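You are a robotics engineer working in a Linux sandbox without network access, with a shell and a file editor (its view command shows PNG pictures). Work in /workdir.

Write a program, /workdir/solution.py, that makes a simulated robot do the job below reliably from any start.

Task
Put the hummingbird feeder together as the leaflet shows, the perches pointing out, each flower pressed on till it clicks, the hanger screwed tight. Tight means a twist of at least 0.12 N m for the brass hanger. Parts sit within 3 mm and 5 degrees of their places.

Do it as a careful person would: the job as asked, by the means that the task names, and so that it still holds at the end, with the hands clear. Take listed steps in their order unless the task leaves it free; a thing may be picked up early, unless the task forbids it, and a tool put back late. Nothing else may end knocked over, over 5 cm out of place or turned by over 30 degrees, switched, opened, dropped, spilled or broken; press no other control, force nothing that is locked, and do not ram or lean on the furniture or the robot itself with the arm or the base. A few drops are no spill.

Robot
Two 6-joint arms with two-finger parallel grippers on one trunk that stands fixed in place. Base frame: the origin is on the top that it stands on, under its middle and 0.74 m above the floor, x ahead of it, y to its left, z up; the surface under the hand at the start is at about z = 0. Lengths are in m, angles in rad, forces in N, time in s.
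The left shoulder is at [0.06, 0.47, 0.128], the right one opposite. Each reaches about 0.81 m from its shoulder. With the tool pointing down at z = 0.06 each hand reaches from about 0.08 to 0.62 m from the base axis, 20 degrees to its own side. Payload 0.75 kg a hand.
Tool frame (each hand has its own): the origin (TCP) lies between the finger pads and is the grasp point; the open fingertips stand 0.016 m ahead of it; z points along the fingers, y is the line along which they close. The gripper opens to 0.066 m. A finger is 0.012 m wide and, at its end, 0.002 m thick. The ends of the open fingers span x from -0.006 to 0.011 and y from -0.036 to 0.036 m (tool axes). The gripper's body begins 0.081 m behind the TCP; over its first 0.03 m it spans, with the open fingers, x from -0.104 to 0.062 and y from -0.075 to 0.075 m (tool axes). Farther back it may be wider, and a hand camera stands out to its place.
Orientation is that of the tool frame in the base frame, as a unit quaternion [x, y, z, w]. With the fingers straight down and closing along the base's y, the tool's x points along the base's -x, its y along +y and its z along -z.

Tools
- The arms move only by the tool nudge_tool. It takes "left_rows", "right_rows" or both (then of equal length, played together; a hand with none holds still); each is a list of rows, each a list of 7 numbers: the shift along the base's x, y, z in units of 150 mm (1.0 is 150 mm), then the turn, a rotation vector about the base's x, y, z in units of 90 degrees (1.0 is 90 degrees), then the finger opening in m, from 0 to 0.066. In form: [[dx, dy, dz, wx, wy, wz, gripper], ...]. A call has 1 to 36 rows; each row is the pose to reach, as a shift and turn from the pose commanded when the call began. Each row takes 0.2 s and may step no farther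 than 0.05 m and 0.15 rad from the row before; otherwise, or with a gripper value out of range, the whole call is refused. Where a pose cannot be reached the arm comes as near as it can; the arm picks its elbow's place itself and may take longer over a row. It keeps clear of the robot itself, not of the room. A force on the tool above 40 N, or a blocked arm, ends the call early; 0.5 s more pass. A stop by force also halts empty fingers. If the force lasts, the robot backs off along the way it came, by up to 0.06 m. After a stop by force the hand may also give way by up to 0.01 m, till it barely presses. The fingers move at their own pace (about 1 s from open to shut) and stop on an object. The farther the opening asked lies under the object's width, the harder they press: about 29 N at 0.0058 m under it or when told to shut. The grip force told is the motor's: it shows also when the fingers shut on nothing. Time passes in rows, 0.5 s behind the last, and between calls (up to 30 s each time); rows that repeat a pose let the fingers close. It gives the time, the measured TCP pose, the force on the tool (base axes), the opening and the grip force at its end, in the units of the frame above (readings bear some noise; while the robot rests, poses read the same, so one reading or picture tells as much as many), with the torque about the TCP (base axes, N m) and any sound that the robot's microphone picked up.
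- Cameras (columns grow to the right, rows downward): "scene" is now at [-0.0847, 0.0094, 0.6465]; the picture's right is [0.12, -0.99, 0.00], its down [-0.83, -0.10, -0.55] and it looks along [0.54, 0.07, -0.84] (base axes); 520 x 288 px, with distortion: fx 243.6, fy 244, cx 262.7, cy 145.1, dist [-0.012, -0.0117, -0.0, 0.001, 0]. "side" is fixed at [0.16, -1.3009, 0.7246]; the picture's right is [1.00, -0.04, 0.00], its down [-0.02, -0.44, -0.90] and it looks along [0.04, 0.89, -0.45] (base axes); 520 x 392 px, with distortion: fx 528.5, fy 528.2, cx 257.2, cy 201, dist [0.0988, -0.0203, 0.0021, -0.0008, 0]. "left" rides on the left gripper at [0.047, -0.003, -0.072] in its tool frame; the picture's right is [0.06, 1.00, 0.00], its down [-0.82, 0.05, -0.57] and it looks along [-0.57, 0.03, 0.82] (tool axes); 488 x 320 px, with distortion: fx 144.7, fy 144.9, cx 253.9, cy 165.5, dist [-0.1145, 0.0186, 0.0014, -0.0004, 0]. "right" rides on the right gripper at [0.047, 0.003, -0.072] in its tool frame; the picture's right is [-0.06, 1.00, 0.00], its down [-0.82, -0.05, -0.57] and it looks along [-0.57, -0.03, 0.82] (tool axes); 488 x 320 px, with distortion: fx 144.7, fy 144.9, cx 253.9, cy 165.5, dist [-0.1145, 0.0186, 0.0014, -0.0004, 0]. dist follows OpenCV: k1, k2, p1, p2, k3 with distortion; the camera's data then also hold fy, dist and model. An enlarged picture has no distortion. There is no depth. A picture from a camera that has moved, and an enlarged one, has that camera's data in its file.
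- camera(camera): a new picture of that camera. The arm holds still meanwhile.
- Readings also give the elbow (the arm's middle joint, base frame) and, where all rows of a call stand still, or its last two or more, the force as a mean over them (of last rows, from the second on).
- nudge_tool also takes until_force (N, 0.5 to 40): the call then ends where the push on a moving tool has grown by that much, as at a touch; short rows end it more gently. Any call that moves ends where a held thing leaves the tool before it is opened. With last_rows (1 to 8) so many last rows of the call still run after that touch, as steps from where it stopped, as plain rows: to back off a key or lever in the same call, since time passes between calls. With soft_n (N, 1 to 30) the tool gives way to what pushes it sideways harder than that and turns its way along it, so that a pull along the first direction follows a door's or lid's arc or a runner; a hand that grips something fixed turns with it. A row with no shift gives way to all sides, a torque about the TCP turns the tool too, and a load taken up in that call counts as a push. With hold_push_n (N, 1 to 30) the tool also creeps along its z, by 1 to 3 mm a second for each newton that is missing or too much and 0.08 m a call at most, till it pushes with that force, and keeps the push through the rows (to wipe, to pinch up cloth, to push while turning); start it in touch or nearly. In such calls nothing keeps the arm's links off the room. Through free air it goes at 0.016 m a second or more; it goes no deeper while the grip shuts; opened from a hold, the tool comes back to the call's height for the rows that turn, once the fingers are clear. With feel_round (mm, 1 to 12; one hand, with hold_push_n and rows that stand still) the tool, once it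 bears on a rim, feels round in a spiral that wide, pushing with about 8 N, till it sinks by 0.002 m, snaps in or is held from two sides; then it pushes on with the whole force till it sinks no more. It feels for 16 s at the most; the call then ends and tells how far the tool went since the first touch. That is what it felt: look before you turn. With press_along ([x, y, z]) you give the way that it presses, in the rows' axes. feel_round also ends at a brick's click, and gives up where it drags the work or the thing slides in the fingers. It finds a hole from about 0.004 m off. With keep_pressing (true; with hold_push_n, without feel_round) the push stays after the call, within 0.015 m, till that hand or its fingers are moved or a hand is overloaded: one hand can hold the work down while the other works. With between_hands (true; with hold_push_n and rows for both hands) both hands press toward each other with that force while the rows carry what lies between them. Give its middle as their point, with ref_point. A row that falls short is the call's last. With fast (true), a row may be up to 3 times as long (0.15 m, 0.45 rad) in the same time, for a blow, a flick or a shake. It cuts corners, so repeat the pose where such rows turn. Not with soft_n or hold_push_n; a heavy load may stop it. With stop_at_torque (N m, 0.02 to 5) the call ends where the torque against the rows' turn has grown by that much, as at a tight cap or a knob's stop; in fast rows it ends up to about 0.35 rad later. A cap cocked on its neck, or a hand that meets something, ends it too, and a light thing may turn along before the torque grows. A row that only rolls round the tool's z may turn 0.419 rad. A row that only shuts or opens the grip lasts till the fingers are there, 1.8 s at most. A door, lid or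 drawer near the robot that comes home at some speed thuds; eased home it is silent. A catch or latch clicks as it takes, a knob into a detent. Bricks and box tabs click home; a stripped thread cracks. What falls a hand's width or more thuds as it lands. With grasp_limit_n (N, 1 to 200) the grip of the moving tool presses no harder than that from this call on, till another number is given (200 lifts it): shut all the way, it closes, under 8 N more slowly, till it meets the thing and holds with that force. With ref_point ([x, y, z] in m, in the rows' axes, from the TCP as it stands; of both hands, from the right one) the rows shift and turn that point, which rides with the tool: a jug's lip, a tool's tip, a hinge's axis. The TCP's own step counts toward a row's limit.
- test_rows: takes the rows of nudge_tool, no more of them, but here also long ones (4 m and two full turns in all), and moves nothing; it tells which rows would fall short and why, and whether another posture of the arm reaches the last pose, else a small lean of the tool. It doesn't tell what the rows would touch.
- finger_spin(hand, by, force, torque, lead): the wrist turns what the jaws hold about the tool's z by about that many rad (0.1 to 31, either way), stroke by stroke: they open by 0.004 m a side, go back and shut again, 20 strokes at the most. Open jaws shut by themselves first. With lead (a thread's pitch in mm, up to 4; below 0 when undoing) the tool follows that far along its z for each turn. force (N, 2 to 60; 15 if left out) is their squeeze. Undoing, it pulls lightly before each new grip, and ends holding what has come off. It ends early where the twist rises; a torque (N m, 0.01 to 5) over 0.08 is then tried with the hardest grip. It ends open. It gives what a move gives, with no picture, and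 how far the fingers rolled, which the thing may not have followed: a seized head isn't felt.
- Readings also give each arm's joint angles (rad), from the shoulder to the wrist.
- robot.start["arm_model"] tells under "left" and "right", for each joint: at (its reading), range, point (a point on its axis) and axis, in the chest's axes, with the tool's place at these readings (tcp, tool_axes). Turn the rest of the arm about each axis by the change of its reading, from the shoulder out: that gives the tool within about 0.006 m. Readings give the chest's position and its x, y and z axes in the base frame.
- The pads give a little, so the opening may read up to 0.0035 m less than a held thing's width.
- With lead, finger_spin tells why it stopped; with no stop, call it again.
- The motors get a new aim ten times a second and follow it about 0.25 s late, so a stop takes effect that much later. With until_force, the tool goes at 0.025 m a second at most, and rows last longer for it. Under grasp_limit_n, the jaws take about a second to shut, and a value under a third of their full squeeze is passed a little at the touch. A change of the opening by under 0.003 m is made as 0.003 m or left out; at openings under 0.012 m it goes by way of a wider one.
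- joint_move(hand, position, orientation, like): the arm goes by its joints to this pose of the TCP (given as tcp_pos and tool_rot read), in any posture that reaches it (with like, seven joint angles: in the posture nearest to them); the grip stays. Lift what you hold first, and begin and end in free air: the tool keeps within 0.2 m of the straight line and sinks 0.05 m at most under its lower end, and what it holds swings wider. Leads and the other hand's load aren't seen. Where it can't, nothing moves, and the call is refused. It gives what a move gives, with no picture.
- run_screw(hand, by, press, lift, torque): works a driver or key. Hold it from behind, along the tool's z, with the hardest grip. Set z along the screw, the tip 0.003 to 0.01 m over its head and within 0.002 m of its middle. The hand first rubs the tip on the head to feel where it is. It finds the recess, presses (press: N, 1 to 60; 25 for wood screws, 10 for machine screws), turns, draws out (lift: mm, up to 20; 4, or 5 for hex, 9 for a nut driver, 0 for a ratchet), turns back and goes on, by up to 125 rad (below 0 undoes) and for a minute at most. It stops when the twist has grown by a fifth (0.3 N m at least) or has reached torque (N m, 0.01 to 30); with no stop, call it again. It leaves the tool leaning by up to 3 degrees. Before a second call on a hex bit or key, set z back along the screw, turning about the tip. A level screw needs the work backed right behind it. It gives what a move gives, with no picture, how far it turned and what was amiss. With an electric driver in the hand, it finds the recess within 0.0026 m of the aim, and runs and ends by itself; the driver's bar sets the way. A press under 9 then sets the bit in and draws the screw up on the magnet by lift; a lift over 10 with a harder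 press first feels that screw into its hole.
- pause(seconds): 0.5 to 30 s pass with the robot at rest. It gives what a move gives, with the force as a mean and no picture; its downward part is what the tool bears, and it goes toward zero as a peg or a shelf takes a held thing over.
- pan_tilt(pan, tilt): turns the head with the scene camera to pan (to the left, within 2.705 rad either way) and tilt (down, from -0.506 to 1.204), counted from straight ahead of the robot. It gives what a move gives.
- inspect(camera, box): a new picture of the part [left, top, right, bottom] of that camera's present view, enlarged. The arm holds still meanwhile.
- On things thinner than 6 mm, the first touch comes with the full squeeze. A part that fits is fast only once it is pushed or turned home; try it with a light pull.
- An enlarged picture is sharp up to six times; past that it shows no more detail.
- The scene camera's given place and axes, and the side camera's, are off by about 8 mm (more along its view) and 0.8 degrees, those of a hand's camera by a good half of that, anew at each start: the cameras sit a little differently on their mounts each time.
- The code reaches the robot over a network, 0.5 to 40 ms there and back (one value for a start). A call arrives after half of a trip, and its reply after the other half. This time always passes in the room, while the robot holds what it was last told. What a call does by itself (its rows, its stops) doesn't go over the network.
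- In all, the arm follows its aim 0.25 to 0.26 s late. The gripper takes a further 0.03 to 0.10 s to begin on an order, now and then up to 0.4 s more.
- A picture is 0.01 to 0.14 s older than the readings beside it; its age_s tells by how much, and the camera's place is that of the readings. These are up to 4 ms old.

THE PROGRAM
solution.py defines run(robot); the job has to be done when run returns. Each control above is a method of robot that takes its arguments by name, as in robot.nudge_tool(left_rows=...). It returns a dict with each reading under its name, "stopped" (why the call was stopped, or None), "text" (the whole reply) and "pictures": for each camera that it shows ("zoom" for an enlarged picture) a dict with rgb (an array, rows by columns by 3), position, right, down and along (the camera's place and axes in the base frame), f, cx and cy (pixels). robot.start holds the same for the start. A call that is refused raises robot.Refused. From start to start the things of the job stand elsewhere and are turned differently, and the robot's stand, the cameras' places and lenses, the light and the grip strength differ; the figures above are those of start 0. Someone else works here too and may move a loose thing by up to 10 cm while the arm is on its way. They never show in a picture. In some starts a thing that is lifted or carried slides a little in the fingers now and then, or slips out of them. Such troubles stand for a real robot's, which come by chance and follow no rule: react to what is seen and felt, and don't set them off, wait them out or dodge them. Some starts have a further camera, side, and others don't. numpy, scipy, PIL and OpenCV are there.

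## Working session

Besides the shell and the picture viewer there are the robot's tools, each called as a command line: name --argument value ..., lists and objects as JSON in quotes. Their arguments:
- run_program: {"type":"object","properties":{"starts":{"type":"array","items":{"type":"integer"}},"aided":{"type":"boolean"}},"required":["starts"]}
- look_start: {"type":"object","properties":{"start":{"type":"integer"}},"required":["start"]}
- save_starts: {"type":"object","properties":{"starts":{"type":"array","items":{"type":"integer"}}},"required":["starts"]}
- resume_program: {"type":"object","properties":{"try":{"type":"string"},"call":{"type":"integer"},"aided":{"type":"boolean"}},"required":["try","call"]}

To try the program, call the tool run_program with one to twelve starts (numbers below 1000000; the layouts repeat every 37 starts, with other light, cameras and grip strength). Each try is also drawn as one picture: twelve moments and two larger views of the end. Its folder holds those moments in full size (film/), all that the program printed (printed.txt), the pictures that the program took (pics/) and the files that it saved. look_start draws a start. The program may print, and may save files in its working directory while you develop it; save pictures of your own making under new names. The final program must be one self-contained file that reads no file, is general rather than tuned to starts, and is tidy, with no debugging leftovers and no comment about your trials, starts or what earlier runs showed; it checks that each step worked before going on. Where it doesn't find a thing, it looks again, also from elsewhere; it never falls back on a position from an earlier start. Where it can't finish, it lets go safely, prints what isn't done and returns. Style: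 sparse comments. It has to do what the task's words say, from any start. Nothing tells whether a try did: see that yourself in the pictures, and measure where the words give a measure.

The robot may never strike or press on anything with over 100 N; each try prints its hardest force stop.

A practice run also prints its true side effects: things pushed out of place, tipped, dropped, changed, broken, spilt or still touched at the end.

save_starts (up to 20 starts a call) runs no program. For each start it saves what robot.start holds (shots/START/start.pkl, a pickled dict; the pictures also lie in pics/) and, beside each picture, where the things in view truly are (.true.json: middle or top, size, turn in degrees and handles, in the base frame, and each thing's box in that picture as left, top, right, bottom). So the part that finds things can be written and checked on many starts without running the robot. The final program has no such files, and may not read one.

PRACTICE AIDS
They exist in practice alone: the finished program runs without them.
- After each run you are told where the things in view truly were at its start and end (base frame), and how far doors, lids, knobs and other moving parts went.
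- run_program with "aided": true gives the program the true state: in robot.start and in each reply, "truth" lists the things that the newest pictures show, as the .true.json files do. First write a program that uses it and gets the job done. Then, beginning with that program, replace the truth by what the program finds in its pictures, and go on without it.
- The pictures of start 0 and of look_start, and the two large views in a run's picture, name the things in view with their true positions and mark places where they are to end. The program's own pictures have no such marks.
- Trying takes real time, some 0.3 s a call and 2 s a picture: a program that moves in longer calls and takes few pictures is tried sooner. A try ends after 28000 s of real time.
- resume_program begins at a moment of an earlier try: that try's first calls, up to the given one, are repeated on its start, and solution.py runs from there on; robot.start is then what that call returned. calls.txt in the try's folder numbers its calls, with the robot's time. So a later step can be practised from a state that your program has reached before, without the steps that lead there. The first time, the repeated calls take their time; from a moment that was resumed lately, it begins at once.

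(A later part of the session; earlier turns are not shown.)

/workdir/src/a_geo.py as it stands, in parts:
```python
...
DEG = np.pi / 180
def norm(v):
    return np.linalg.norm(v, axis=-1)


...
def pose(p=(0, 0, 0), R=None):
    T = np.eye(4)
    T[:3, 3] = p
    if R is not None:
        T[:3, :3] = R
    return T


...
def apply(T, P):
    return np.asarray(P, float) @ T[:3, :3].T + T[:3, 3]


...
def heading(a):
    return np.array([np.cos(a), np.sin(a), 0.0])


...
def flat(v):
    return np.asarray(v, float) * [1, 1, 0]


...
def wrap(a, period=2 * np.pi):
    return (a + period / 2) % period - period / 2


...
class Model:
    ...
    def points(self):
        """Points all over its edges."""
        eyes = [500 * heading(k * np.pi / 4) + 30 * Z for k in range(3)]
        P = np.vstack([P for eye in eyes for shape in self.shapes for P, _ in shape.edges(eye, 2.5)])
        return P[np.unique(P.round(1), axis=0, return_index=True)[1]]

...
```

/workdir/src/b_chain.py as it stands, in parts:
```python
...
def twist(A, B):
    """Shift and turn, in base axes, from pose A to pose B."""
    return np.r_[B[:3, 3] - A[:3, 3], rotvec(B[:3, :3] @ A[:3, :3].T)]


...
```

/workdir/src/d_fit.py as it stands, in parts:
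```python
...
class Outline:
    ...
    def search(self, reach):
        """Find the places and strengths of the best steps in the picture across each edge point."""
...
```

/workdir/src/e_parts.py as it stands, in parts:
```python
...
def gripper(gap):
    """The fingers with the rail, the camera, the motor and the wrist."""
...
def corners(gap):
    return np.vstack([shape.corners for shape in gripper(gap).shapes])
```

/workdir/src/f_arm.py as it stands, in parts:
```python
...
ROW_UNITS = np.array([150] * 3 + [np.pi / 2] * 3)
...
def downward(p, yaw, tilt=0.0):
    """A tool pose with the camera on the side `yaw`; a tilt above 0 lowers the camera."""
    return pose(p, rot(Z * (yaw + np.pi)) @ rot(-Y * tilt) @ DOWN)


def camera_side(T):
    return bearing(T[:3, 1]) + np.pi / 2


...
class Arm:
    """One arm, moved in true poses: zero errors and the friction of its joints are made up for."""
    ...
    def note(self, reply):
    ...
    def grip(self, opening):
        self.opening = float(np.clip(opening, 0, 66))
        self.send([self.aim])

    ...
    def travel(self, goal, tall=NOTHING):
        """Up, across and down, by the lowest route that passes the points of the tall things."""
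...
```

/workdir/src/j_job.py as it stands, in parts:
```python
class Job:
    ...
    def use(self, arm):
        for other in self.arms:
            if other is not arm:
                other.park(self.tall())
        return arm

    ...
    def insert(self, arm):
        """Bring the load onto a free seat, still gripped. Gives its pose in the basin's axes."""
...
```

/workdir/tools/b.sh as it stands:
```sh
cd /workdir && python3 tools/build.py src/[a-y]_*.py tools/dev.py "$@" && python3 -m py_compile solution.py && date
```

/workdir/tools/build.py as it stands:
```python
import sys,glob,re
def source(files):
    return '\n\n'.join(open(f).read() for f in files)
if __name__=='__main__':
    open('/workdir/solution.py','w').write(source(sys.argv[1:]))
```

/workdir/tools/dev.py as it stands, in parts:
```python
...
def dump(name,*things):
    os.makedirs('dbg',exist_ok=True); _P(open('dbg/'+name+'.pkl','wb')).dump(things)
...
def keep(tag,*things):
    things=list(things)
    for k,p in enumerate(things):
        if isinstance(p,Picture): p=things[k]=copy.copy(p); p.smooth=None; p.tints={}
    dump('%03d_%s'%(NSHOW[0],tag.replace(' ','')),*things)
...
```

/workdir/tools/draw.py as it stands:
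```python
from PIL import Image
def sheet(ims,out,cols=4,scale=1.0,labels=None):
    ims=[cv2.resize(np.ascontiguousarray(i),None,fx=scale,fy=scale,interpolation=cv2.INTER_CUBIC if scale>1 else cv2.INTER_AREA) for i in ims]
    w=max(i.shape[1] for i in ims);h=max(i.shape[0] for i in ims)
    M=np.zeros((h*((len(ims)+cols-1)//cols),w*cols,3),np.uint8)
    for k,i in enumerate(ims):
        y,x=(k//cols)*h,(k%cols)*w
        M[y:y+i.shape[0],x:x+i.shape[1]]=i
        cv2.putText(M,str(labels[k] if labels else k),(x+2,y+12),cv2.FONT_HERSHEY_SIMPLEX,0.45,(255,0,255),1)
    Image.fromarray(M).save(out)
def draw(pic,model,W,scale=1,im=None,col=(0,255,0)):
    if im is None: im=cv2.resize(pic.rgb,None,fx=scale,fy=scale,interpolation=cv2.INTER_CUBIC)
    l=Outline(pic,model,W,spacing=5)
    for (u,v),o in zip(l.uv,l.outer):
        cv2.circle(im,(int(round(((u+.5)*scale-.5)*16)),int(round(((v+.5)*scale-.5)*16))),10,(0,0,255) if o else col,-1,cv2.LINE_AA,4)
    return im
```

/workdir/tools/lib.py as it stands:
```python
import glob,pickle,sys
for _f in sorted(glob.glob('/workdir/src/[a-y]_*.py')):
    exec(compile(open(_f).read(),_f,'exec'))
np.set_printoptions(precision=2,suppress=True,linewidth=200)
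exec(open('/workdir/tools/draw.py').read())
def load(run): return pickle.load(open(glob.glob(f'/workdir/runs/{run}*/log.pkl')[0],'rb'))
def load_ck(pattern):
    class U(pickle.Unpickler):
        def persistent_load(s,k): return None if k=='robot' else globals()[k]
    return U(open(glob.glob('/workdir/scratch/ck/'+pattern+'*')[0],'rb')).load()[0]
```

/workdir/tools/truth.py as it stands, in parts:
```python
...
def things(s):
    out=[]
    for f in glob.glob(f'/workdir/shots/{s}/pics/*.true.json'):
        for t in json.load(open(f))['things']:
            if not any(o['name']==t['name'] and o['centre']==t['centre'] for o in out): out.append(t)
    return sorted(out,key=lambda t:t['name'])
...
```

View /workdir/scratch/a.png

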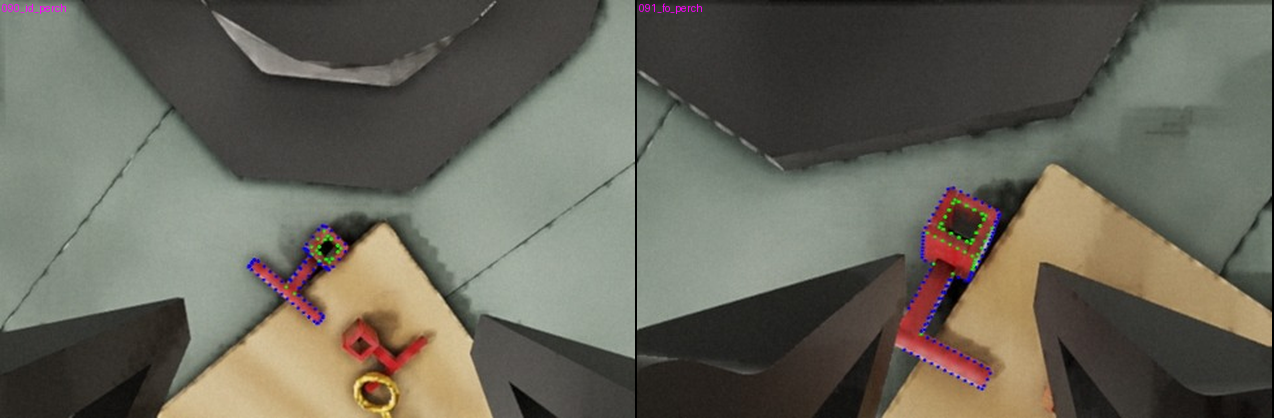

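run_program --starts '[0]'

```text
start 0: the program ran to its end; ended at 90 s after 1108 calls; force stops 0; side effects: none; picture: runs/019_start0/film.png
truly, at the start (base frame, m): nectar basin middle [0.201, 0.066, 0.047], turned 49.0 degrees; feeder perch middle [0.188, 0.275, 0.018], turned -79.0 degrees; feeder perch middle [0.157, 0.366, 0.013], turned -83.0 degrees; feeder perch middle [0.268, 0.243, 0.018], turned 90.0 degrees; feeder perch middle [0.219, 0.363, 0.018], turned 8.0 degrees; basin gasket middle [0.391, 0.264, 0.015], turned -90.0 degrees; feeder cover middle [0.394, -0.262, 0.027], turned 5.0 degrees; bee guard middle [0.347, -0.094, 0.023], turned -14.0 degrees; bee guard middle [0.409, -0.082, 0.013], turned -71.0 degrees; bee guard middle [0.283, -0.195, 0.023], turned -50.0 degrees; bee guard middle [0.283, -0.297, 0.023], turned 88.0 degrees; ant moat middle [0.355, 0.382, 0.023], turned -90.0 degrees; feeder flower middle [0.157, -0.08, 0.011], turned 173.0 degrees; feeder flower middle [0.135, -0.159, 0.011], turned -98.0 degrees; feeder flower middle [0.15, -0.263, 0.014], turned -83.0 degrees; feeder flower middle [0.184, -0.343, 0.014], turned 8.0 degrees
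truly, at the end (base frame, m): nectar basin middle [0.197, 0.066, 0.047], turned 49.0 degrees; feeder perch middle [0.188, 0.275, 0.018], turned -79.0 degrees; feeder perch middle [0.157, 0.366, 0.013], turned -83.0 degrees; feeder perch middle [0.268, 0.243, 0.018], turned 90.0 degrees; feeder perch middle [0.219, 0.363, 0.018], turned 8.0 degrees; basin gasket middle [0.391, 0.264, 0.015], turned -90.0 degrees; feeder cover middle [0.394, -0.262, 0.027], turned 5.0 degrees; bee guard middle [0.347, -0.094, 0.023], turned -14.0 degrees; bee guard middle [0.409, -0.082, 0.013], turned -71.0 degrees; bee guard middle [0.283, -0.195, 0.023], turned -50.0 degrees; bee guard middle [0.283, -0.297, 0.023], turned 88.0 degrees; ant moat middle [0.355, 0.382, 0.023], turned -90.0 degrees; feeder flower middle [0.157, -0.08, 0.011], turned 173.0 degrees; feeder flower middle [0.135, -0.159, 0.011], turned -98.0 degrees; feeder flower middle [0.15, -0.263, 0.014], turned -83.0 degrees; feeder flower middle [0.184, -0.343, 0.014], turned 8.0 degrees
 30, 31, 32, 33, 34, 35, 36 (row 13: the arm would meet the robot's body; short by 0.006 m and 0.0 rad; no clear posture reaches the last pose from here)
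left hand would fall short: row 34, 35, 36 (row 34: the arm would meet the robot's body; short by 0.004 m and 0.0 rad; no clear posture reaches the last pose from here)
left hand would fall short: row 10, 11, 12, 13, 14, 15, 16, 17, 18, 19, 20, 21, 22, 23, 24, 25, 26, 27, 28 (row 10: the arm would meet the robot's body; short by 0.004 m and 0.0 rad; no clear posture reaches the last pose from here)
every row is in reach
t: 61.0
left_tcp_pos: [0.2283, 0.1003, 0.0684]
left_tool_rot: [0.383, 0.924, 0.012, -0.007]
left_contact_force: [2.6, -7.1, -2.4]
left_torque: [-0.06, -0.06, 0.01]
left_finger_gap: 0.066
left_finger_force: 0.1
left_joint angles: [1.147, 0.286, 0.0, 1.735, -0.007, 1.147, 0.361]
left_elbow: [0.118, 0.341, 0.3989]
right_tcp_pos: [0.2675, -0.5616, 0.1998]
right_tool_rot: [0.003, 1.0, 0.009, -0.005]
right_contact_force: [0.0, 0.2, -0.1]
right_torque: [0.01, -0.01, -0.02]
right_finger_gap: 0.066
right_finger_force: 0.1
right_joint angles: [-0.426, -0.422, 0.0, 2.082, 0.01, 1.499, -0.421]
right_elbow: [-0.003, -0.4419, 0.426]
chest position: [-0.0001, -0.0, 0.1281]
chest axes: [[1.0, 0.0, 0.0], [0.0, 1.0, 0.0], [0.0, 0.0, 1.0]]
head pan, tilt: [0.124, 0.993]
left hand would fall short: row 30, 31, 32, 33, 34, 35, 36 (row 30: the arm would meet the robot's body; short by 0.007 m and 0.0 rad; no clear posture reaches the last pose from here)
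left hand would fall short: row 36 (row 36: the arm would meet the robot's body; short by 0.008 m and 0.0 rad; no clear posture reaches the last pose from here; it does with the tool turned by [-0.017, 0.262, 0.035] rad about the base axes)
left hand would fall short: row 24, 25, 26, 27, 28, 29, 30, 31, 32, 33, 34, 35, 36 (row 24: the arm would meet the robot's body; short by 0.004 m and 0.0 rad; no clear posture reaches the last pose from here)
left hand would fall short: row 28, 29, 30, 31, 32, 33, 34, 35, 36 (row 28: the arm would meet the robot's body; short by 0.007 m and 0.0 rad; no clear posture reaches the last pose from here; it does with the tool turned by [-0.332, 0.367, 0.157] rad about the base axes)
left hand would fall short: row 33, 34, 35, 36 (row 33: the arm would meet the robot's body; short by 0.005 m and 0.0 rad; no clear posture reaches the last pose from here; it does with the tool turned by [0.192, 0.122, -0.14] rad about the base axes)
```

```bash
cd /workdir && cat > scratch/k1.py <<'E'
exec(open('/workdir/tools/lib.py').read())
D=pickle.load(open(glob.glob('runs/019*/keep.pkl')[0],'rb'))
import collections
why=collections.Counter(); S={'base':[],'post':[]}
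for name,b,Ts,qs,text in D:
    m=re.search(r"\(row (\d+): ([^;]*); short by ([\d.]+) m and ([\d.]+)",text)
    if not m: why[name,text[:40]]+=1; continue
    why[name,m[2]]+=1
    k=int(m[1])-1
    if k>0 and 'body' in m[2] and float(m[3])<0.010:
        T=pose(heading(b)*float(m[3])*1000)@Ts[k]; S[name].append((b,T,qs[k],float(m[3]),float(m[4])))
print(why)
pickle.dump(S,open('scratch/keepS.pkl','wb'))
for name,c in (('base',np.array([60,470,0.])),('post',np.zeros(3))):
    print(name,len(S[name]),collections.Counter(s[3] for s in S[name]))
    rows=[]
    for b,T,q,_,_ in S[name]:
        r=norm(flat(T[:3,3])-c); P=apply(T,gripper(26).points()) if 0 else apply(T,corners(26)); rr=norm(flat(P)-c); k=rr.argmin()
        rows.append((r,T[2,3],wrap(camera_side(T)-b-np.pi)/DEG,-T[:3,2]@heading(b),rr[k],P[k,2],*corners(26)[k]))
    rows=np.array(rows); print(np.percentile(rows[:,4],[0,5,25,50,75,95,100]))
    print(rows[np.argsort(rows[:,4])][::len(rows)//45])
E
python3 scratch/k1.py
```

```text
Counter({('base', "the arm would meet the robot's body"): 677, ('post', "the arm would meet the robot's body"): 293, ('post', 'every row is in reach'): 81, ('post', 'joint 6 at its end (1 is at the shoulder)'): 25, ('base', 'every row is in reach'): 16, ('base', 'joint 6 at its end (1 is at the shoulder)'): 6, ('base', "the arm can't take that pose from this posture"): 1, ('post', "the arm can't take that pose from this posture"): 1})
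base 669 Counter({0.005: 143, 0.004: 140, 0.006: 136, 0.007: 123, 0.008: 71, 0.003: 48, 0.009: 8})
[  3.8   31.21  80.01 101.49 110.95 119.6  134.89]
[[ 103.    120.      9.11   -0.42    3.8   223.94   44.     22.   -135.  ]
 [ 131.    120.      8.43   -0.61   21.66  196.4    44.     22.   -135.  ]
 [ 112.    120.     57.81   -0.14   28.63  206.05   20.     75.    -95.  ]
 [ 120.    120.    -57.37   -0.31   34.19  164.93   20.    -75.    -73.  ]
 [ 102.    120.     99.      0.06   38.02  224.23   20.     75.    -95.  ]
 [ 111.    120.    100.63   -0.09   42.9   176.17  -20.     75.    -73.  ]
 [ 160.     25.   -158.67   -0.04   52.26  140.12 -104.    -27.   -121.  ]
 [  72.    120.   -164.84    0.65   58.36  112.47   -2.    -14.5    15.3 ]
 [  77.    120.     -2.92    0.51   62.58  108.79    8.    -13.     15.3 ]
 [ 103.    120.   -113.18    0.22   68.94  253.44  -95.    -27.    -96.  ]
 [ 181.     25.   -142.76   -0.24   73.52  117.74 -104.    -27.   -121.  ]
 [ 198.     25.    -44.45   -0.42   76.92  181.16   44.    -35.   -205.  ]
 [ 213.     15.    -30.39   -0.6    80.12  126.12   44.    -35.   -205.  ]
 [ 152.     25.    -12.95   -0.01   84.02  105.09   65.    -22.    -82.  ]
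 [ 181.     60.    101.18   -0.29   85.61  129.29   20.     75.    -95.  ]
 [ 163.     60.   -102.62    0.02   88.14  133.08  -20.    -75.    -73.  ]
 [ 132.     15.    -30.77    0.23   89.98  106.87   65.    -22.    -82.  ]
 [ 150.     60.     98.86    0.16   91.9   139.96  -20.     75.    -73.  ]
 [ 157.     60.    -60.83    0.07   93.74  132.96   20.    -75.    -73.  ]
 [ 194.     15.    -27.87   -0.33   95.54  179.06   44.    -35.   -205.  ]
 [ 208.     15.     45.34   -0.38   97.21  174.85   44.     35.   -205.  ]
 [ 175.     15.    109.97    0.01   98.53   88.9   -20.     75.    -73.  ]
 [ 157.     15.    -40.81    0.02   99.74   95.97   65.    -22.    -82.  ]
 [ 172.     15.    114.      0.02  100.85   84.59  -20.     75.    -73.  ]
 [ 174.     15.    -90.37    0.03  101.71   92.88   20.    -75.    -73.  ]
 [ 171.     15.    106.26    0.05  102.5    84.75  -20.     75.    -73.  ]
 [ 180.     15.    -76.01    0.01  103.47   87.68   20.    -75.    -73.  ]
 [ 235.     25.   -152.17   -0.42  104.59   77.13 -104.    -27.   -121.  ]
 [ 179.     25.    -78.1    -0.06  105.15   80.82   20.    -75.    -73.  ]
 [ 128.     15.    -33.37    0.63  106.11   11.25    8.    -14.5    15.3 ]
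 [ 125.     15.    -20.39    0.49  106.95   10.36    8.    -14.5    15.3 ]
 [ 185.     15.    -43.98   -0.13  107.69  108.45   20.    -75.    -95.  ]
 [ 169.     25.    107.55    0.21  108.55  112.09  -20.     75.    -73.  ]
 [ 160.     25.     87.12    0.15  108.98  108.27  -20.     75.    -73.  ]
 [ 202.     15.    107.32   -0.17  109.71   95.6   -20.     75.    -95.  ]
 [ 170.     15.    141.75    0.07  110.34   95.51  -95.     27.    -96.  ]
 [ 174.     25.     99.77    0.1   111.06   97.18  -20.     75.    -73.  ]
 [ 167.     25.    114.42    0.25  112.16  116.28  -20.     75.    -73.  ]
 [ 203.     15.    -62.89   -0.25  113.05   76.46   20.    -75.    -95.  ]
 [ 222.     15.    -50.35   -0.46  113.86   65.52   20.    -75.    -95.  ]
 [ 163.     15.    -52.19    0.26  114.87  107.39   20.    -75.    -73.  ]
 [ 202.     15.     84.67   -0.13  115.64   98.77   20.     75.    -95.  ]
 [ 199.     15.     62.68   -0.12  116.46   96.63   20.     75.    -95.  ]
 [ 211.     25.    109.66   -0.27  117.32   84.85  -20.     75.    -95.  ]
 [ 177.     15.    -45.86    0.01  118.43  100.71   65.    -22.    -82.  ]
 [ 152.     25.   -133.16    0.39  119.39  154.76  -95.    -27.    -96.  ]
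 [ 173.     15.    -59.69    0.04  122.27   61.72   20.    -75.    -73.  ]
 [ 151.     15.    128.6     0.42  126.15  150.28  -95.     27.    -96.  ]]
post 293 Counter({0.006: 68, 0.005: 62, 0.007: 59, 0.004: 42, 0.008: 36, 0.003: 26})
[ 1.62  8.87 20.27 33.35 41.28 60.02 72.24]
[[  77.     60.     16.75   -0.29    1.62  109.56   57.     22.    -70.  ]
 [  93.    120.    -47.4    -0.44    6.51  162.96   20.    -75.    -73.  ]
 [ 173.     60.   -159.47   -0.69    8.44  177.22  -35.    -35.   -205.  ]
 [  96.     15.   -132.81    0.03    9.57  150.29 -104.    -27.   -121.  ]
 [ 137.     15.   -129.91   -0.47   11.18  172.93  -35.    -35.   -205.  ]
 [  99.    120.    -34.7    -0.45   11.96  311.6   -35.    -35.   -205.  ]
 [ 105.     25.   -129.12   -0.13   12.97  147.04 -104.    -27.   -121.  ]
 [  83.     60.    149.34   -0.28   14.47  137.97  -35.     35.    -95.  ]
 [  78.     15.     18.86   -0.06   15.61   91.63   65.     22.    -82.  ]
 [ 116.    120.    -23.36   -0.64   16.89  157.07   44.    -35.    -95.  ]
 [  90.     60.    -64.88    0.06   18.66  138.92   20.    -75.    -73.  ]
 [ 110.     60.   -114.91   -0.32   19.46  140.55   20.    -75.    -95.  ]
 [ 132.     25.     -7.98   -0.57   20.23  109.57   44.    -22.   -135.  ]
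 [ 127.     60.   -119.6    -0.44   20.95  112.65  -20.    -75.    -95.  ]
 [  75.     15.   -158.77    0.09   22.77  154.95  -60.    -27.   -135.  ]
 [ 121.     15.    -25.59   -0.4    23.66  118.04   44.    -22.   -135.  ]
 [ 151.     15.      7.47   -0.57   24.24  165.14   44.    -35.   -205.  ]
 [ 125.     60.     -4.94   -0.49   25.53  221.54   44.     35.   -205.  ]
 [  87.     15.    -35.64    0.     26.73   98.22   65.    -22.    -82.  ]
 [ 140.     15.    -11.43   -0.54   28.12  171.91   44.     35.   -205.  ]
 [  80.     15.    157.35   -0.     28.94  147.64  -60.     27.   -135.  ]
 [ 115.     25.    107.06   -0.09   29.6   112.94  -20.     75.    -95.  ]
 [ 124.     25.    -92.68   -0.21   31.03  104.92   20.    -75.    -95.  ]
 [ 125.     15.   -114.5    -0.18   32.4    95.46  -20.    -75.    -95.  ]
 [ 107.     25.    -85.72   -0.07   33.21   94.03  -20.    -75.    -73.  ]
 [ 135.     25.   -121.53   -0.32   33.74   91.93  -20.    -75.    -95.  ]
 [ 121.     15.   -105.16   -0.17   34.1   151.39 -104.    -27.   -121.  ]
 [ 103.     25.     83.97    0.07   34.64  103.19   20.     75.    -73.  ]
 [ 121.     15.    145.44   -0.39   35.15  181.32  -35.     35.   -205.  ]
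 [ 140.     15.   -126.17   -0.38   35.89   78.52  -20.    -75.    -95.  ]
 [  91.     15.    -35.52   -0.03   36.58  118.93   20.    -75.    -95.  ]
 [ 111.     15.    -78.2     0.04   37.28   91.24   20.    -75.    -73.  ]
 [  96.     15.     40.24   -0.01   38.11  219.01   44.     35.   -205.  ]
 [ 107.     15.     60.64    0.05   38.57   92.3    20.     75.    -73.  ]
 [ 102.     15.    -98.08    0.16   39.08   99.54  -20.    -75.    -73.  ]
 [  88.     25.     43.42    0.15   40.37  119.76   65.     22.    -82.  ]
 [ 105.     15.    126.86    0.05   40.73  117.08  -20.     75.    -95.  ]
 [ 108.     15.   -124.26    0.01   42.25  111.92  -20.    -75.    -95.  ]
 [  81.     25.    138.2     0.39   43.41  155.06  -95.     27.    -96.  ]
 [ 104.     15.   -106.28    0.17   44.78   97.51  -20.    -75.    -73.  ]
 [ 103.     15.    -74.      0.21   46.14  100.8    20.    -75.    -73.  ]
 [  85.     60.   -130.61    0.36   48.86  192.14  -95.    -27.    -96.  ]
 [ 140.     15.    -96.66   -0.33   50.4    49.34   20.    -75.    -73.  ]
 [  83.     25.    131.95    0.3    50.93  147.11  -95.     27.    -96.  ]
 [  91.     60.    112.22    0.16   54.06  185.98  -95.     27.    -96.  ]
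 [  97.     25.     74.52    0.25   55.04  107.59   20.     75.    -73.  ]
 [ 100.     15.     58.37    0.16   59.02   88.59   20.     75.    -73.  ]
 [  90.     25.    -53.14    0.28   62.89  126.34   65.    -22.    -82.  ]
 [  99.     25.   -106.15    0.19   65.48   92.02  -20.    -75.    -73.  ]]
```

```bash
cd /workdir && cat > scratch/k2.py <<'E'
exec(open('/workdir/tools/lib.py').read())
S=pickle.load(open('scratch/keepS.pkl','rb'))
import matplotlib; matplotlib.use('Agg'); import matplotlib.pyplot as plt
fig,ax=plt.subplots(2,2,figsize=(13,11))
G=gripper(26).points()
for j,(name,c) in enumerate((('base',np.array([60,470,0.])),('post',np.zeros(3)))):
    P=np.vstack([apply(T,G[::3])-c for b,T,q,_,_ in S[name]])
    r=norm(flat(P)); ax[0,j].plot(r,P[:,2],',',alpha=.5); ax[0,j].set_xlim(0,220); ax[0,j].set_ylim(0,300)
    m=(P[:,2]<105); ax[1,j].plot(P[m,0],P[m,1],',',alpha=.5); ax[1,j].set_aspect('equal'); ax[1,j].set_xlim(-60,220); ax[1,j].set_ylim(-200,120)
plt.savefig('scratch/a.png',dpi=80)
E
python3 scratch/k2.py
```

```text
Traceback (most recent call last):
  File "/workdir/scratch/k2.py", line 3, in <module>
    import matplotlib; matplotlib.use('Agg'); import matplotlib.pyplot as plt
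    ^^^^^^^^^^^^^^^^^
ModuleNotFoundError: No module named 'matplotlib'
```

View /workdir/scratch/a.png

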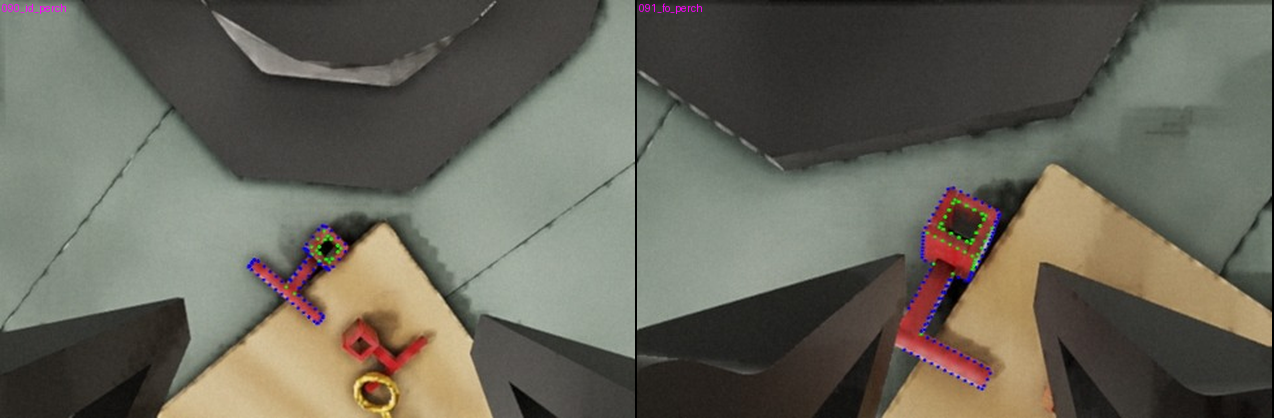

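```bash
cd /workdir && cat > scratch/k2.py <<'E'
exec(open('/workdir/tools/lib.py').read())
S=pickle.load(open('scratch/keepS.pkl','rb'))
G=gripper(26).points(); im=np.full((900,1120,3),255,np.uint8)
def dots(x,y,ox,oy):
    x=(x*2+ox).astype(int); y=(oy-y*2).astype(int); m=(x>=0)&(x<1120)&(y>=0)&(y<900)&(x<ox+440)&(y>oy-480); im[y[m],x[m]]=(200,80,0)
    for k in range(0,221,20): cv2.putText(im,str(k),(ox+2*k-8,oy+14),0,.35,(0,0,255)); cv2.putText(im,str(k),(ox-26,oy-2*k),0,.35,(0,0,255))
for j,(name,c) in enumerate((('base',np.array([60,470,0.])),('post',np.zeros(3)))):
    P=np.vstack([apply(T,G[::3])-c for b,T,q,_,_ in S[name]])
    r=norm(flat(P)); dots(r,P[:,2],40+560*j,480)
    m=(P[:,2]<105)&(r<160); dots(P[m,0],P[m,1],100+560*j,560+170*j)
cv2.imwrite('scratch/a.png',im)
E
python3 scratch/k2.py
```

```text
(no output)
```

View /workdir/scratch/a.png

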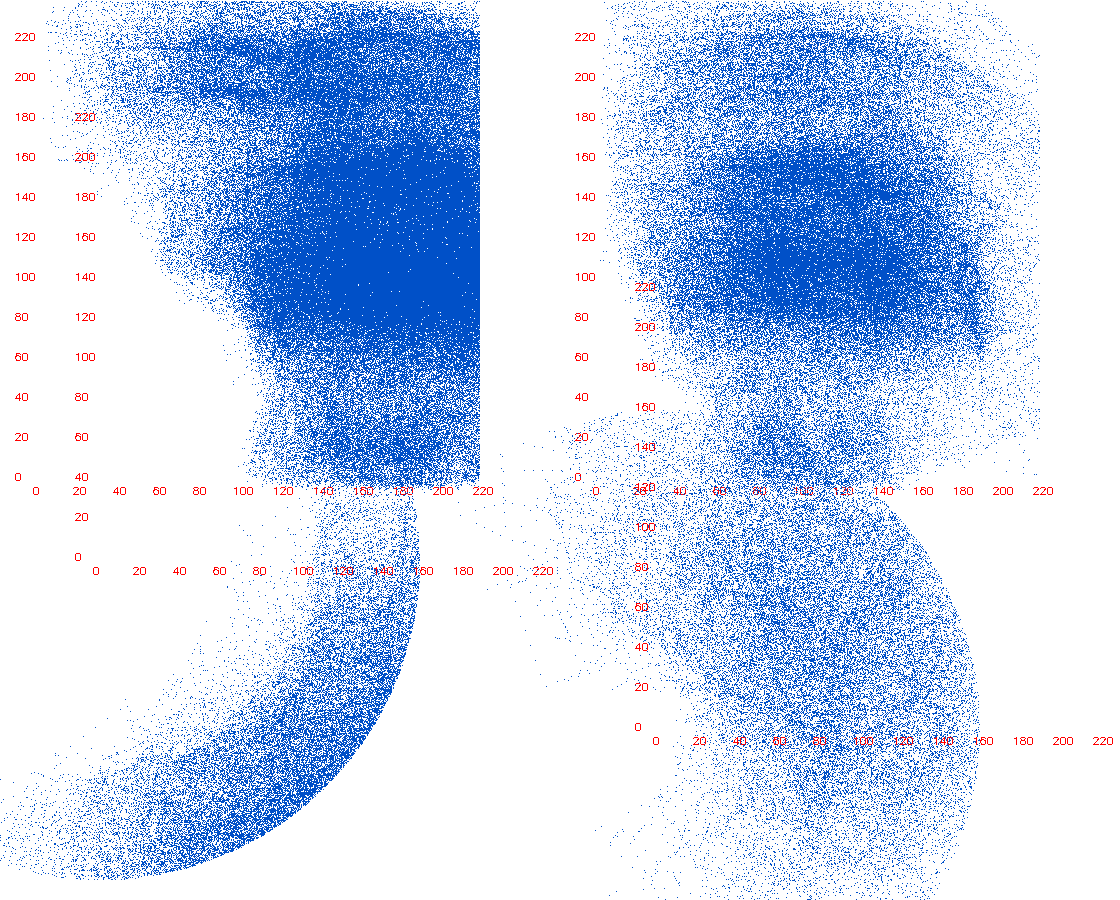

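```bash
cd /workdir && cat > scratch/k3.py <<'E'
exec(open('/workdir/tools/lib.py').read())
S=pickle.load(open('scratch/keepS.pkl','rb'))
TB=np.array([T for b,T,q,_,_ in S['base']]); TP=np.array([T for b,T,q,_,_ in S['post']])
def margins(x,n,full=False):
    g=x[:4*n].reshape(n,4); g=np.vstack([g,g*[1,-1,1,1]]); out=[]
    for Ts,c,caps in ((TB,np.array([60,470]),x[4*n:4*n+6].reshape(2,3)),(TP,np.zeros(2),x[4*n+6:].reshape(2,3))):
        P=np.einsum('kij,nj->kni',Ts[:,:3,:3],g[:,:3])+Ts[:,None,:3,3]; r=norm(P[...,:2]-c)
        d=np.min([np.hypot(r,P[...,2]-np.clip(P[...,2],z0,z1))-R for z0,z1,R in caps],0)-g[:,3]
        out.append(d if full else d.min(1))
    return out
best=None; rng=np.random.default_rng(1)
g0=np.array([[2,10,5,10],[0,20,-35,20],[0,55,-80,30],[45,0,-80,25],[-75,0,-110,25],[0,0,-130,40],[0,0,-200,40.]])
for it in range(14):
    x0=np.r_[(g0+rng.normal(size=g0.shape)*(8 if it else 0)).ravel(),0,20,100,0,130,50, 0,600,20,0,10,45]; n=len(g0)
    r=least_squares(lambda x:np.r_[np.concatenate(margins(x,n)),(x-x0)/40],x0,loss='soft_l1',f_scale=2)
    e=np.concatenate(margins(r.x,n)); print(round(r.cost),np.percentile(e,[1,5,25,50,75,95,99]))
    if best is None or r.cost<best.cost: best=r
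x=best.x; print(x[:4*n].reshape(n,4),x[4*n:].reshape(4,3))
for d in margins(x,n,True): print(np.bincount(d.argmin(1)%n,minlength=n),np.percentile(d.min(1),[0,1,5,25,50,75,95,99,100]))
E
python3 scratch/k3.py
```

```text
6512 [-15.52 -10.57  -3.87  -0.01   3.84   9.63  14.72]
6421 [-15.59 -10.14  -3.89   0.02   3.62   9.61  14.47]
6519 [-15.98 -10.67  -3.96  -0.03   3.69   9.3   14.8 ]
6472 [-14.94  -9.87  -3.84   0.05   3.68  10.    14.15]
6266 [-14.61  -9.94  -3.63  -0.07   3.68   9.81  14.4 ]
6466 [-15.5  -10.51  -3.94  -0.08   3.7    9.42  13.94]
6385 [-15.55 -10.65  -3.95  -0.01   3.63   9.35  13.91]
6486 [-15.84 -10.18  -3.8   -0.09   3.72   9.73  14.36]
6499 [-15.44 -10.05  -3.81  -0.05   3.72   9.82  13.99]
6465 [-15.9  -10.17  -3.91  -0.03   3.74   9.45  14.56]
6516 [-15.52 -10.58  -3.89  -0.03   3.75  10.08  15.38]
6299 [-14.19 -10.02  -3.81   0.03   3.55   9.61  14.34]
6468 [-15.86 -10.74  -3.96   0.     3.76   9.34  14.64]
6274 [-14.89 -10.37  -3.56  -0.08   3.6    9.91  14.74]
[[   0.93   38.52  -19.87   25.79]
 [  -0.2    35.24  -67.2    47.92]
 [  -0.5    57.4   -91.28   37.3 ]
 [  56.63  -13.36  -97.35   11.95]
 [ -93.42  -12.99 -122.69   23.67]
 [  -4.07   16.05 -154.7    24.33]
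 [ -24.02    9.88 -218.66    8.31]] [[  0.    30.24 108.78]
 [  0.   124.05  45.62]
 [  0.   600.    -0.28]
 [ -0.    29.5   46.41]]
[263 228 108  39  31   0   0] [-27.15 -13.48 -10.45  -4.05  -0.16   4.17   9.08  12.29  18.58]
[100 107  41  22  15   5   3] [-25.03 -19.39  -7.44  -2.53   0.04   2.34  11.34  17.7   19.16]
```

```bash
cd /workdir && cat > scratch/exp_keep2.py <<'E'
def run(robot):
    arm=Arm(robot,'left'); centre=np.array([60,470,0.])
    stage=downward([290,330,80],np.pi*0.75); arm.travel(stage)
    for gap in (66,26,3):
      arm.grip(gap)
      r=robot.joint_move(hand='left',position=list(stage[:3,3]/1000),orientation=list(Rotation.from_matrix(stage[:3,:3]).as_quat())); arm.note(r)
      for told in (0.066,0.026):
        line=[]
        for b,yaw,tilt in [(-45,0,0),(-45,0,-30),(-45,40,-30),(-45,40,-15),(-45,90,0),(-45,160,30),(-10,0,-30),(-25,0,-30),(-65,0,-30),(-80,0,-30)]:
            b*=DEG; T0=downward((0,0,0),b+np.pi+yaw*DEG,tilt*DEG)
            rs=np.linspace(205,100,36); Ts=[pose(centre+r*heading(b)+Z*18)@T0 for r in rs]
            text=robot.test_rows(left_rows=[[*twist(stage,T)/ROW_UNITS,told] for T in Ts])['text']
            m=re.search(r"\(row (\d+): ([^;]*); short by ([\d.]+) m and ([\d.]+)",text)
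            line.append(round(rs[int(m[1])-1]+1000*float(m[3])) if m else 0)
        print(gap,arm.gap,told,line)
E
sh tools/b.sh scratch/exp_keep2.py
```

```text
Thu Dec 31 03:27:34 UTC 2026
```

run_program --starts '[0]'

```text
start 0: the program ran to its end; ended at 8 s after 68 calls; force stops 0; side effects: none; picture: runs/020_start0/film.png
truly, at the start (base frame, m): nectar basin middle [0.201, 0.066, 0.047], turned 49.0 degrees; feeder perch middle [0.188, 0.275, 0.018], turned -79.0 degrees; feeder perch middle [0.157, 0.366, 0.013], turned -83.0 degrees; feeder perch middle [0.268, 0.243, 0.018], turned 90.0 degrees; feeder perch middle [0.219, 0.363, 0.018], turned 8.0 degrees; basin gasket middle [0.391, 0.264, 0.015], turned -90.0 degrees; feeder cover middle [0.394, -0.262, 0.027], turned 5.0 degrees; bee guard middle [0.347, -0.094, 0.023], turned -14.0 degrees; bee guard middle [0.409, -0.082, 0.013], turned -71.0 degrees; bee guard middle [0.283, -0.195, 0.023], turned -50.0 degrees; bee guard middle [0.283, -0.297, 0.023], turned 88.0 degrees; ant moat middle [0.355, 0.382, 0.023], turned -90.0 degrees; feeder flower middle [0.157, -0.08, 0.011], turned 173.0 degrees; feeder flower middle [0.135, -0.159, 0.011], turned -98.0 degrees; feeder flower middle [0.15, -0.263, 0.014], turned -83.0 degrees; feeder flower middle [0.184, -0.343, 0.014], turned 8.0 degrees
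truly, at the end (base frame, m): nectar basin middle [0.201, 0.066, 0.047], turned 49.0 degrees; feeder perch middle [0.188, 0.275, 0.018], turned -79.0 degrees; feeder perch middle [0.157, 0.366, 0.013], turned -83.0 degrees; feeder perch middle [0.268, 0.243, 0.018], turned 90.0 degrees; feeder perch middle [0.219, 0.363, 0.018], turned 8.0 degrees; basin gasket middle [0.391, 0.264, 0.015], turned -90.0 degrees; feeder cover middle [0.394, -0.262, 0.027], turned 5.0 degrees; bee guard middle [0.347, -0.094, 0.023], turned -14.0 degrees; bee guard middle [0.409, -0.082, 0.013], turned -71.0 degrees; bee guard middle [0.283, -0.195, 0.023], turned -50.0 degrees; bee guard middle [0.283, -0.297, 0.023], turned 88.0 degrees; ant moat middle [0.355, 0.382, 0.023], turned -90.0 degrees; feeder flower middle [0.157, -0.08, 0.011], turned 173.0 degrees; feeder flower middle [0.135, -0.159, 0.011], turned -98.0 degrees; feeder flower middle [0.15, -0.263, 0.014], turned -83.0 degrees; feeder flower middle [0.184, -0.343, 0.014], turned 8.0 degrees
66 66.0 0.066 [138, 118, 149, 160, 177, 120, 118, 117, 116, 113]
66 66.0 0.026 [138, 118, 149, 160, 177, 120, 118, 117, 116, 113]
26 26.0 0.066 [144, 123, 139, 152, 157, 124, 120, 124, 117, 113]
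26 26.0 0.026 [144, 123, 139, 152, 157, 124, 120, 124, 117, 113]
3 2.0 0.066 [145, 124, 134, 145, 145, 124, 120, 124, 117, 113]
3 2.0 0.026 [145, 124, 134, 145, 145, 124, 120, 124, 117, 113]
```

```bash
cd /workdir && python3 - <<'E'
from PIL import Image
import glob,sys,numpy as np
sys.path.insert(0,'tools'); from truth import things
M=Image.new('RGB',(400*4,222*5))
for s in range(20):
    f=[f for f in glob.glob(f'shots/{s}/pics/*scene.png')][0]
    M.paste(Image.open(f).resize((400,222),Image.LANCZOS),((s%4)*400,(s//4)*222))
    out=[]
    for t in things(s):
        c=np.array(t['centre'])*1000
        r=min(np.hypot(c[0]-60,c[1]-470),np.hypot(c[0]-60,c[1]+470))
        if r<180: out.append('%s r%.0f t%s'%(t['name'].split()[-1],r,t['tilt']))
        if np.hypot(*c[:2])<135: out.append('%s POST%.0f t%s'%(t['name'].split()[-1],np.hypot(*c[:2]),t['tilt']))
    print(s,out)
M.save('scratch/a.png')
E
```

```text
0 ['flower r177 t77', 'perch r142 t15']
1 ['flower POST97 t0', 'perch r159 t0']
2 ['flower POST108 t0', 'perch r141 t0']
3 ['flower r138 t0', 'perch r156 t28']
4 ['flower r142 t0', 'perch r150 t20']
5 ['flower r144 t0']
6 ['flower r175 t0']
7 ['perch r164 t0', 'perch r159 t0']
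8 ['flower r150 t0', 'perch r177 t16']
9 ['perch r146 t0']
10 []
11 []
12 ['flower r156 t0']
13 ['perch r148 t0']
14 ['flower r141 t0']
15 ['perch r153 t33']
16 ['flower r156 t0', 'flower r148 t0', 'perch r167 t0']
17 ['flower r149 t77', 'perch r177 t0']
18 ['perch r151 t27']
19 ['flower POST110 t0']
```

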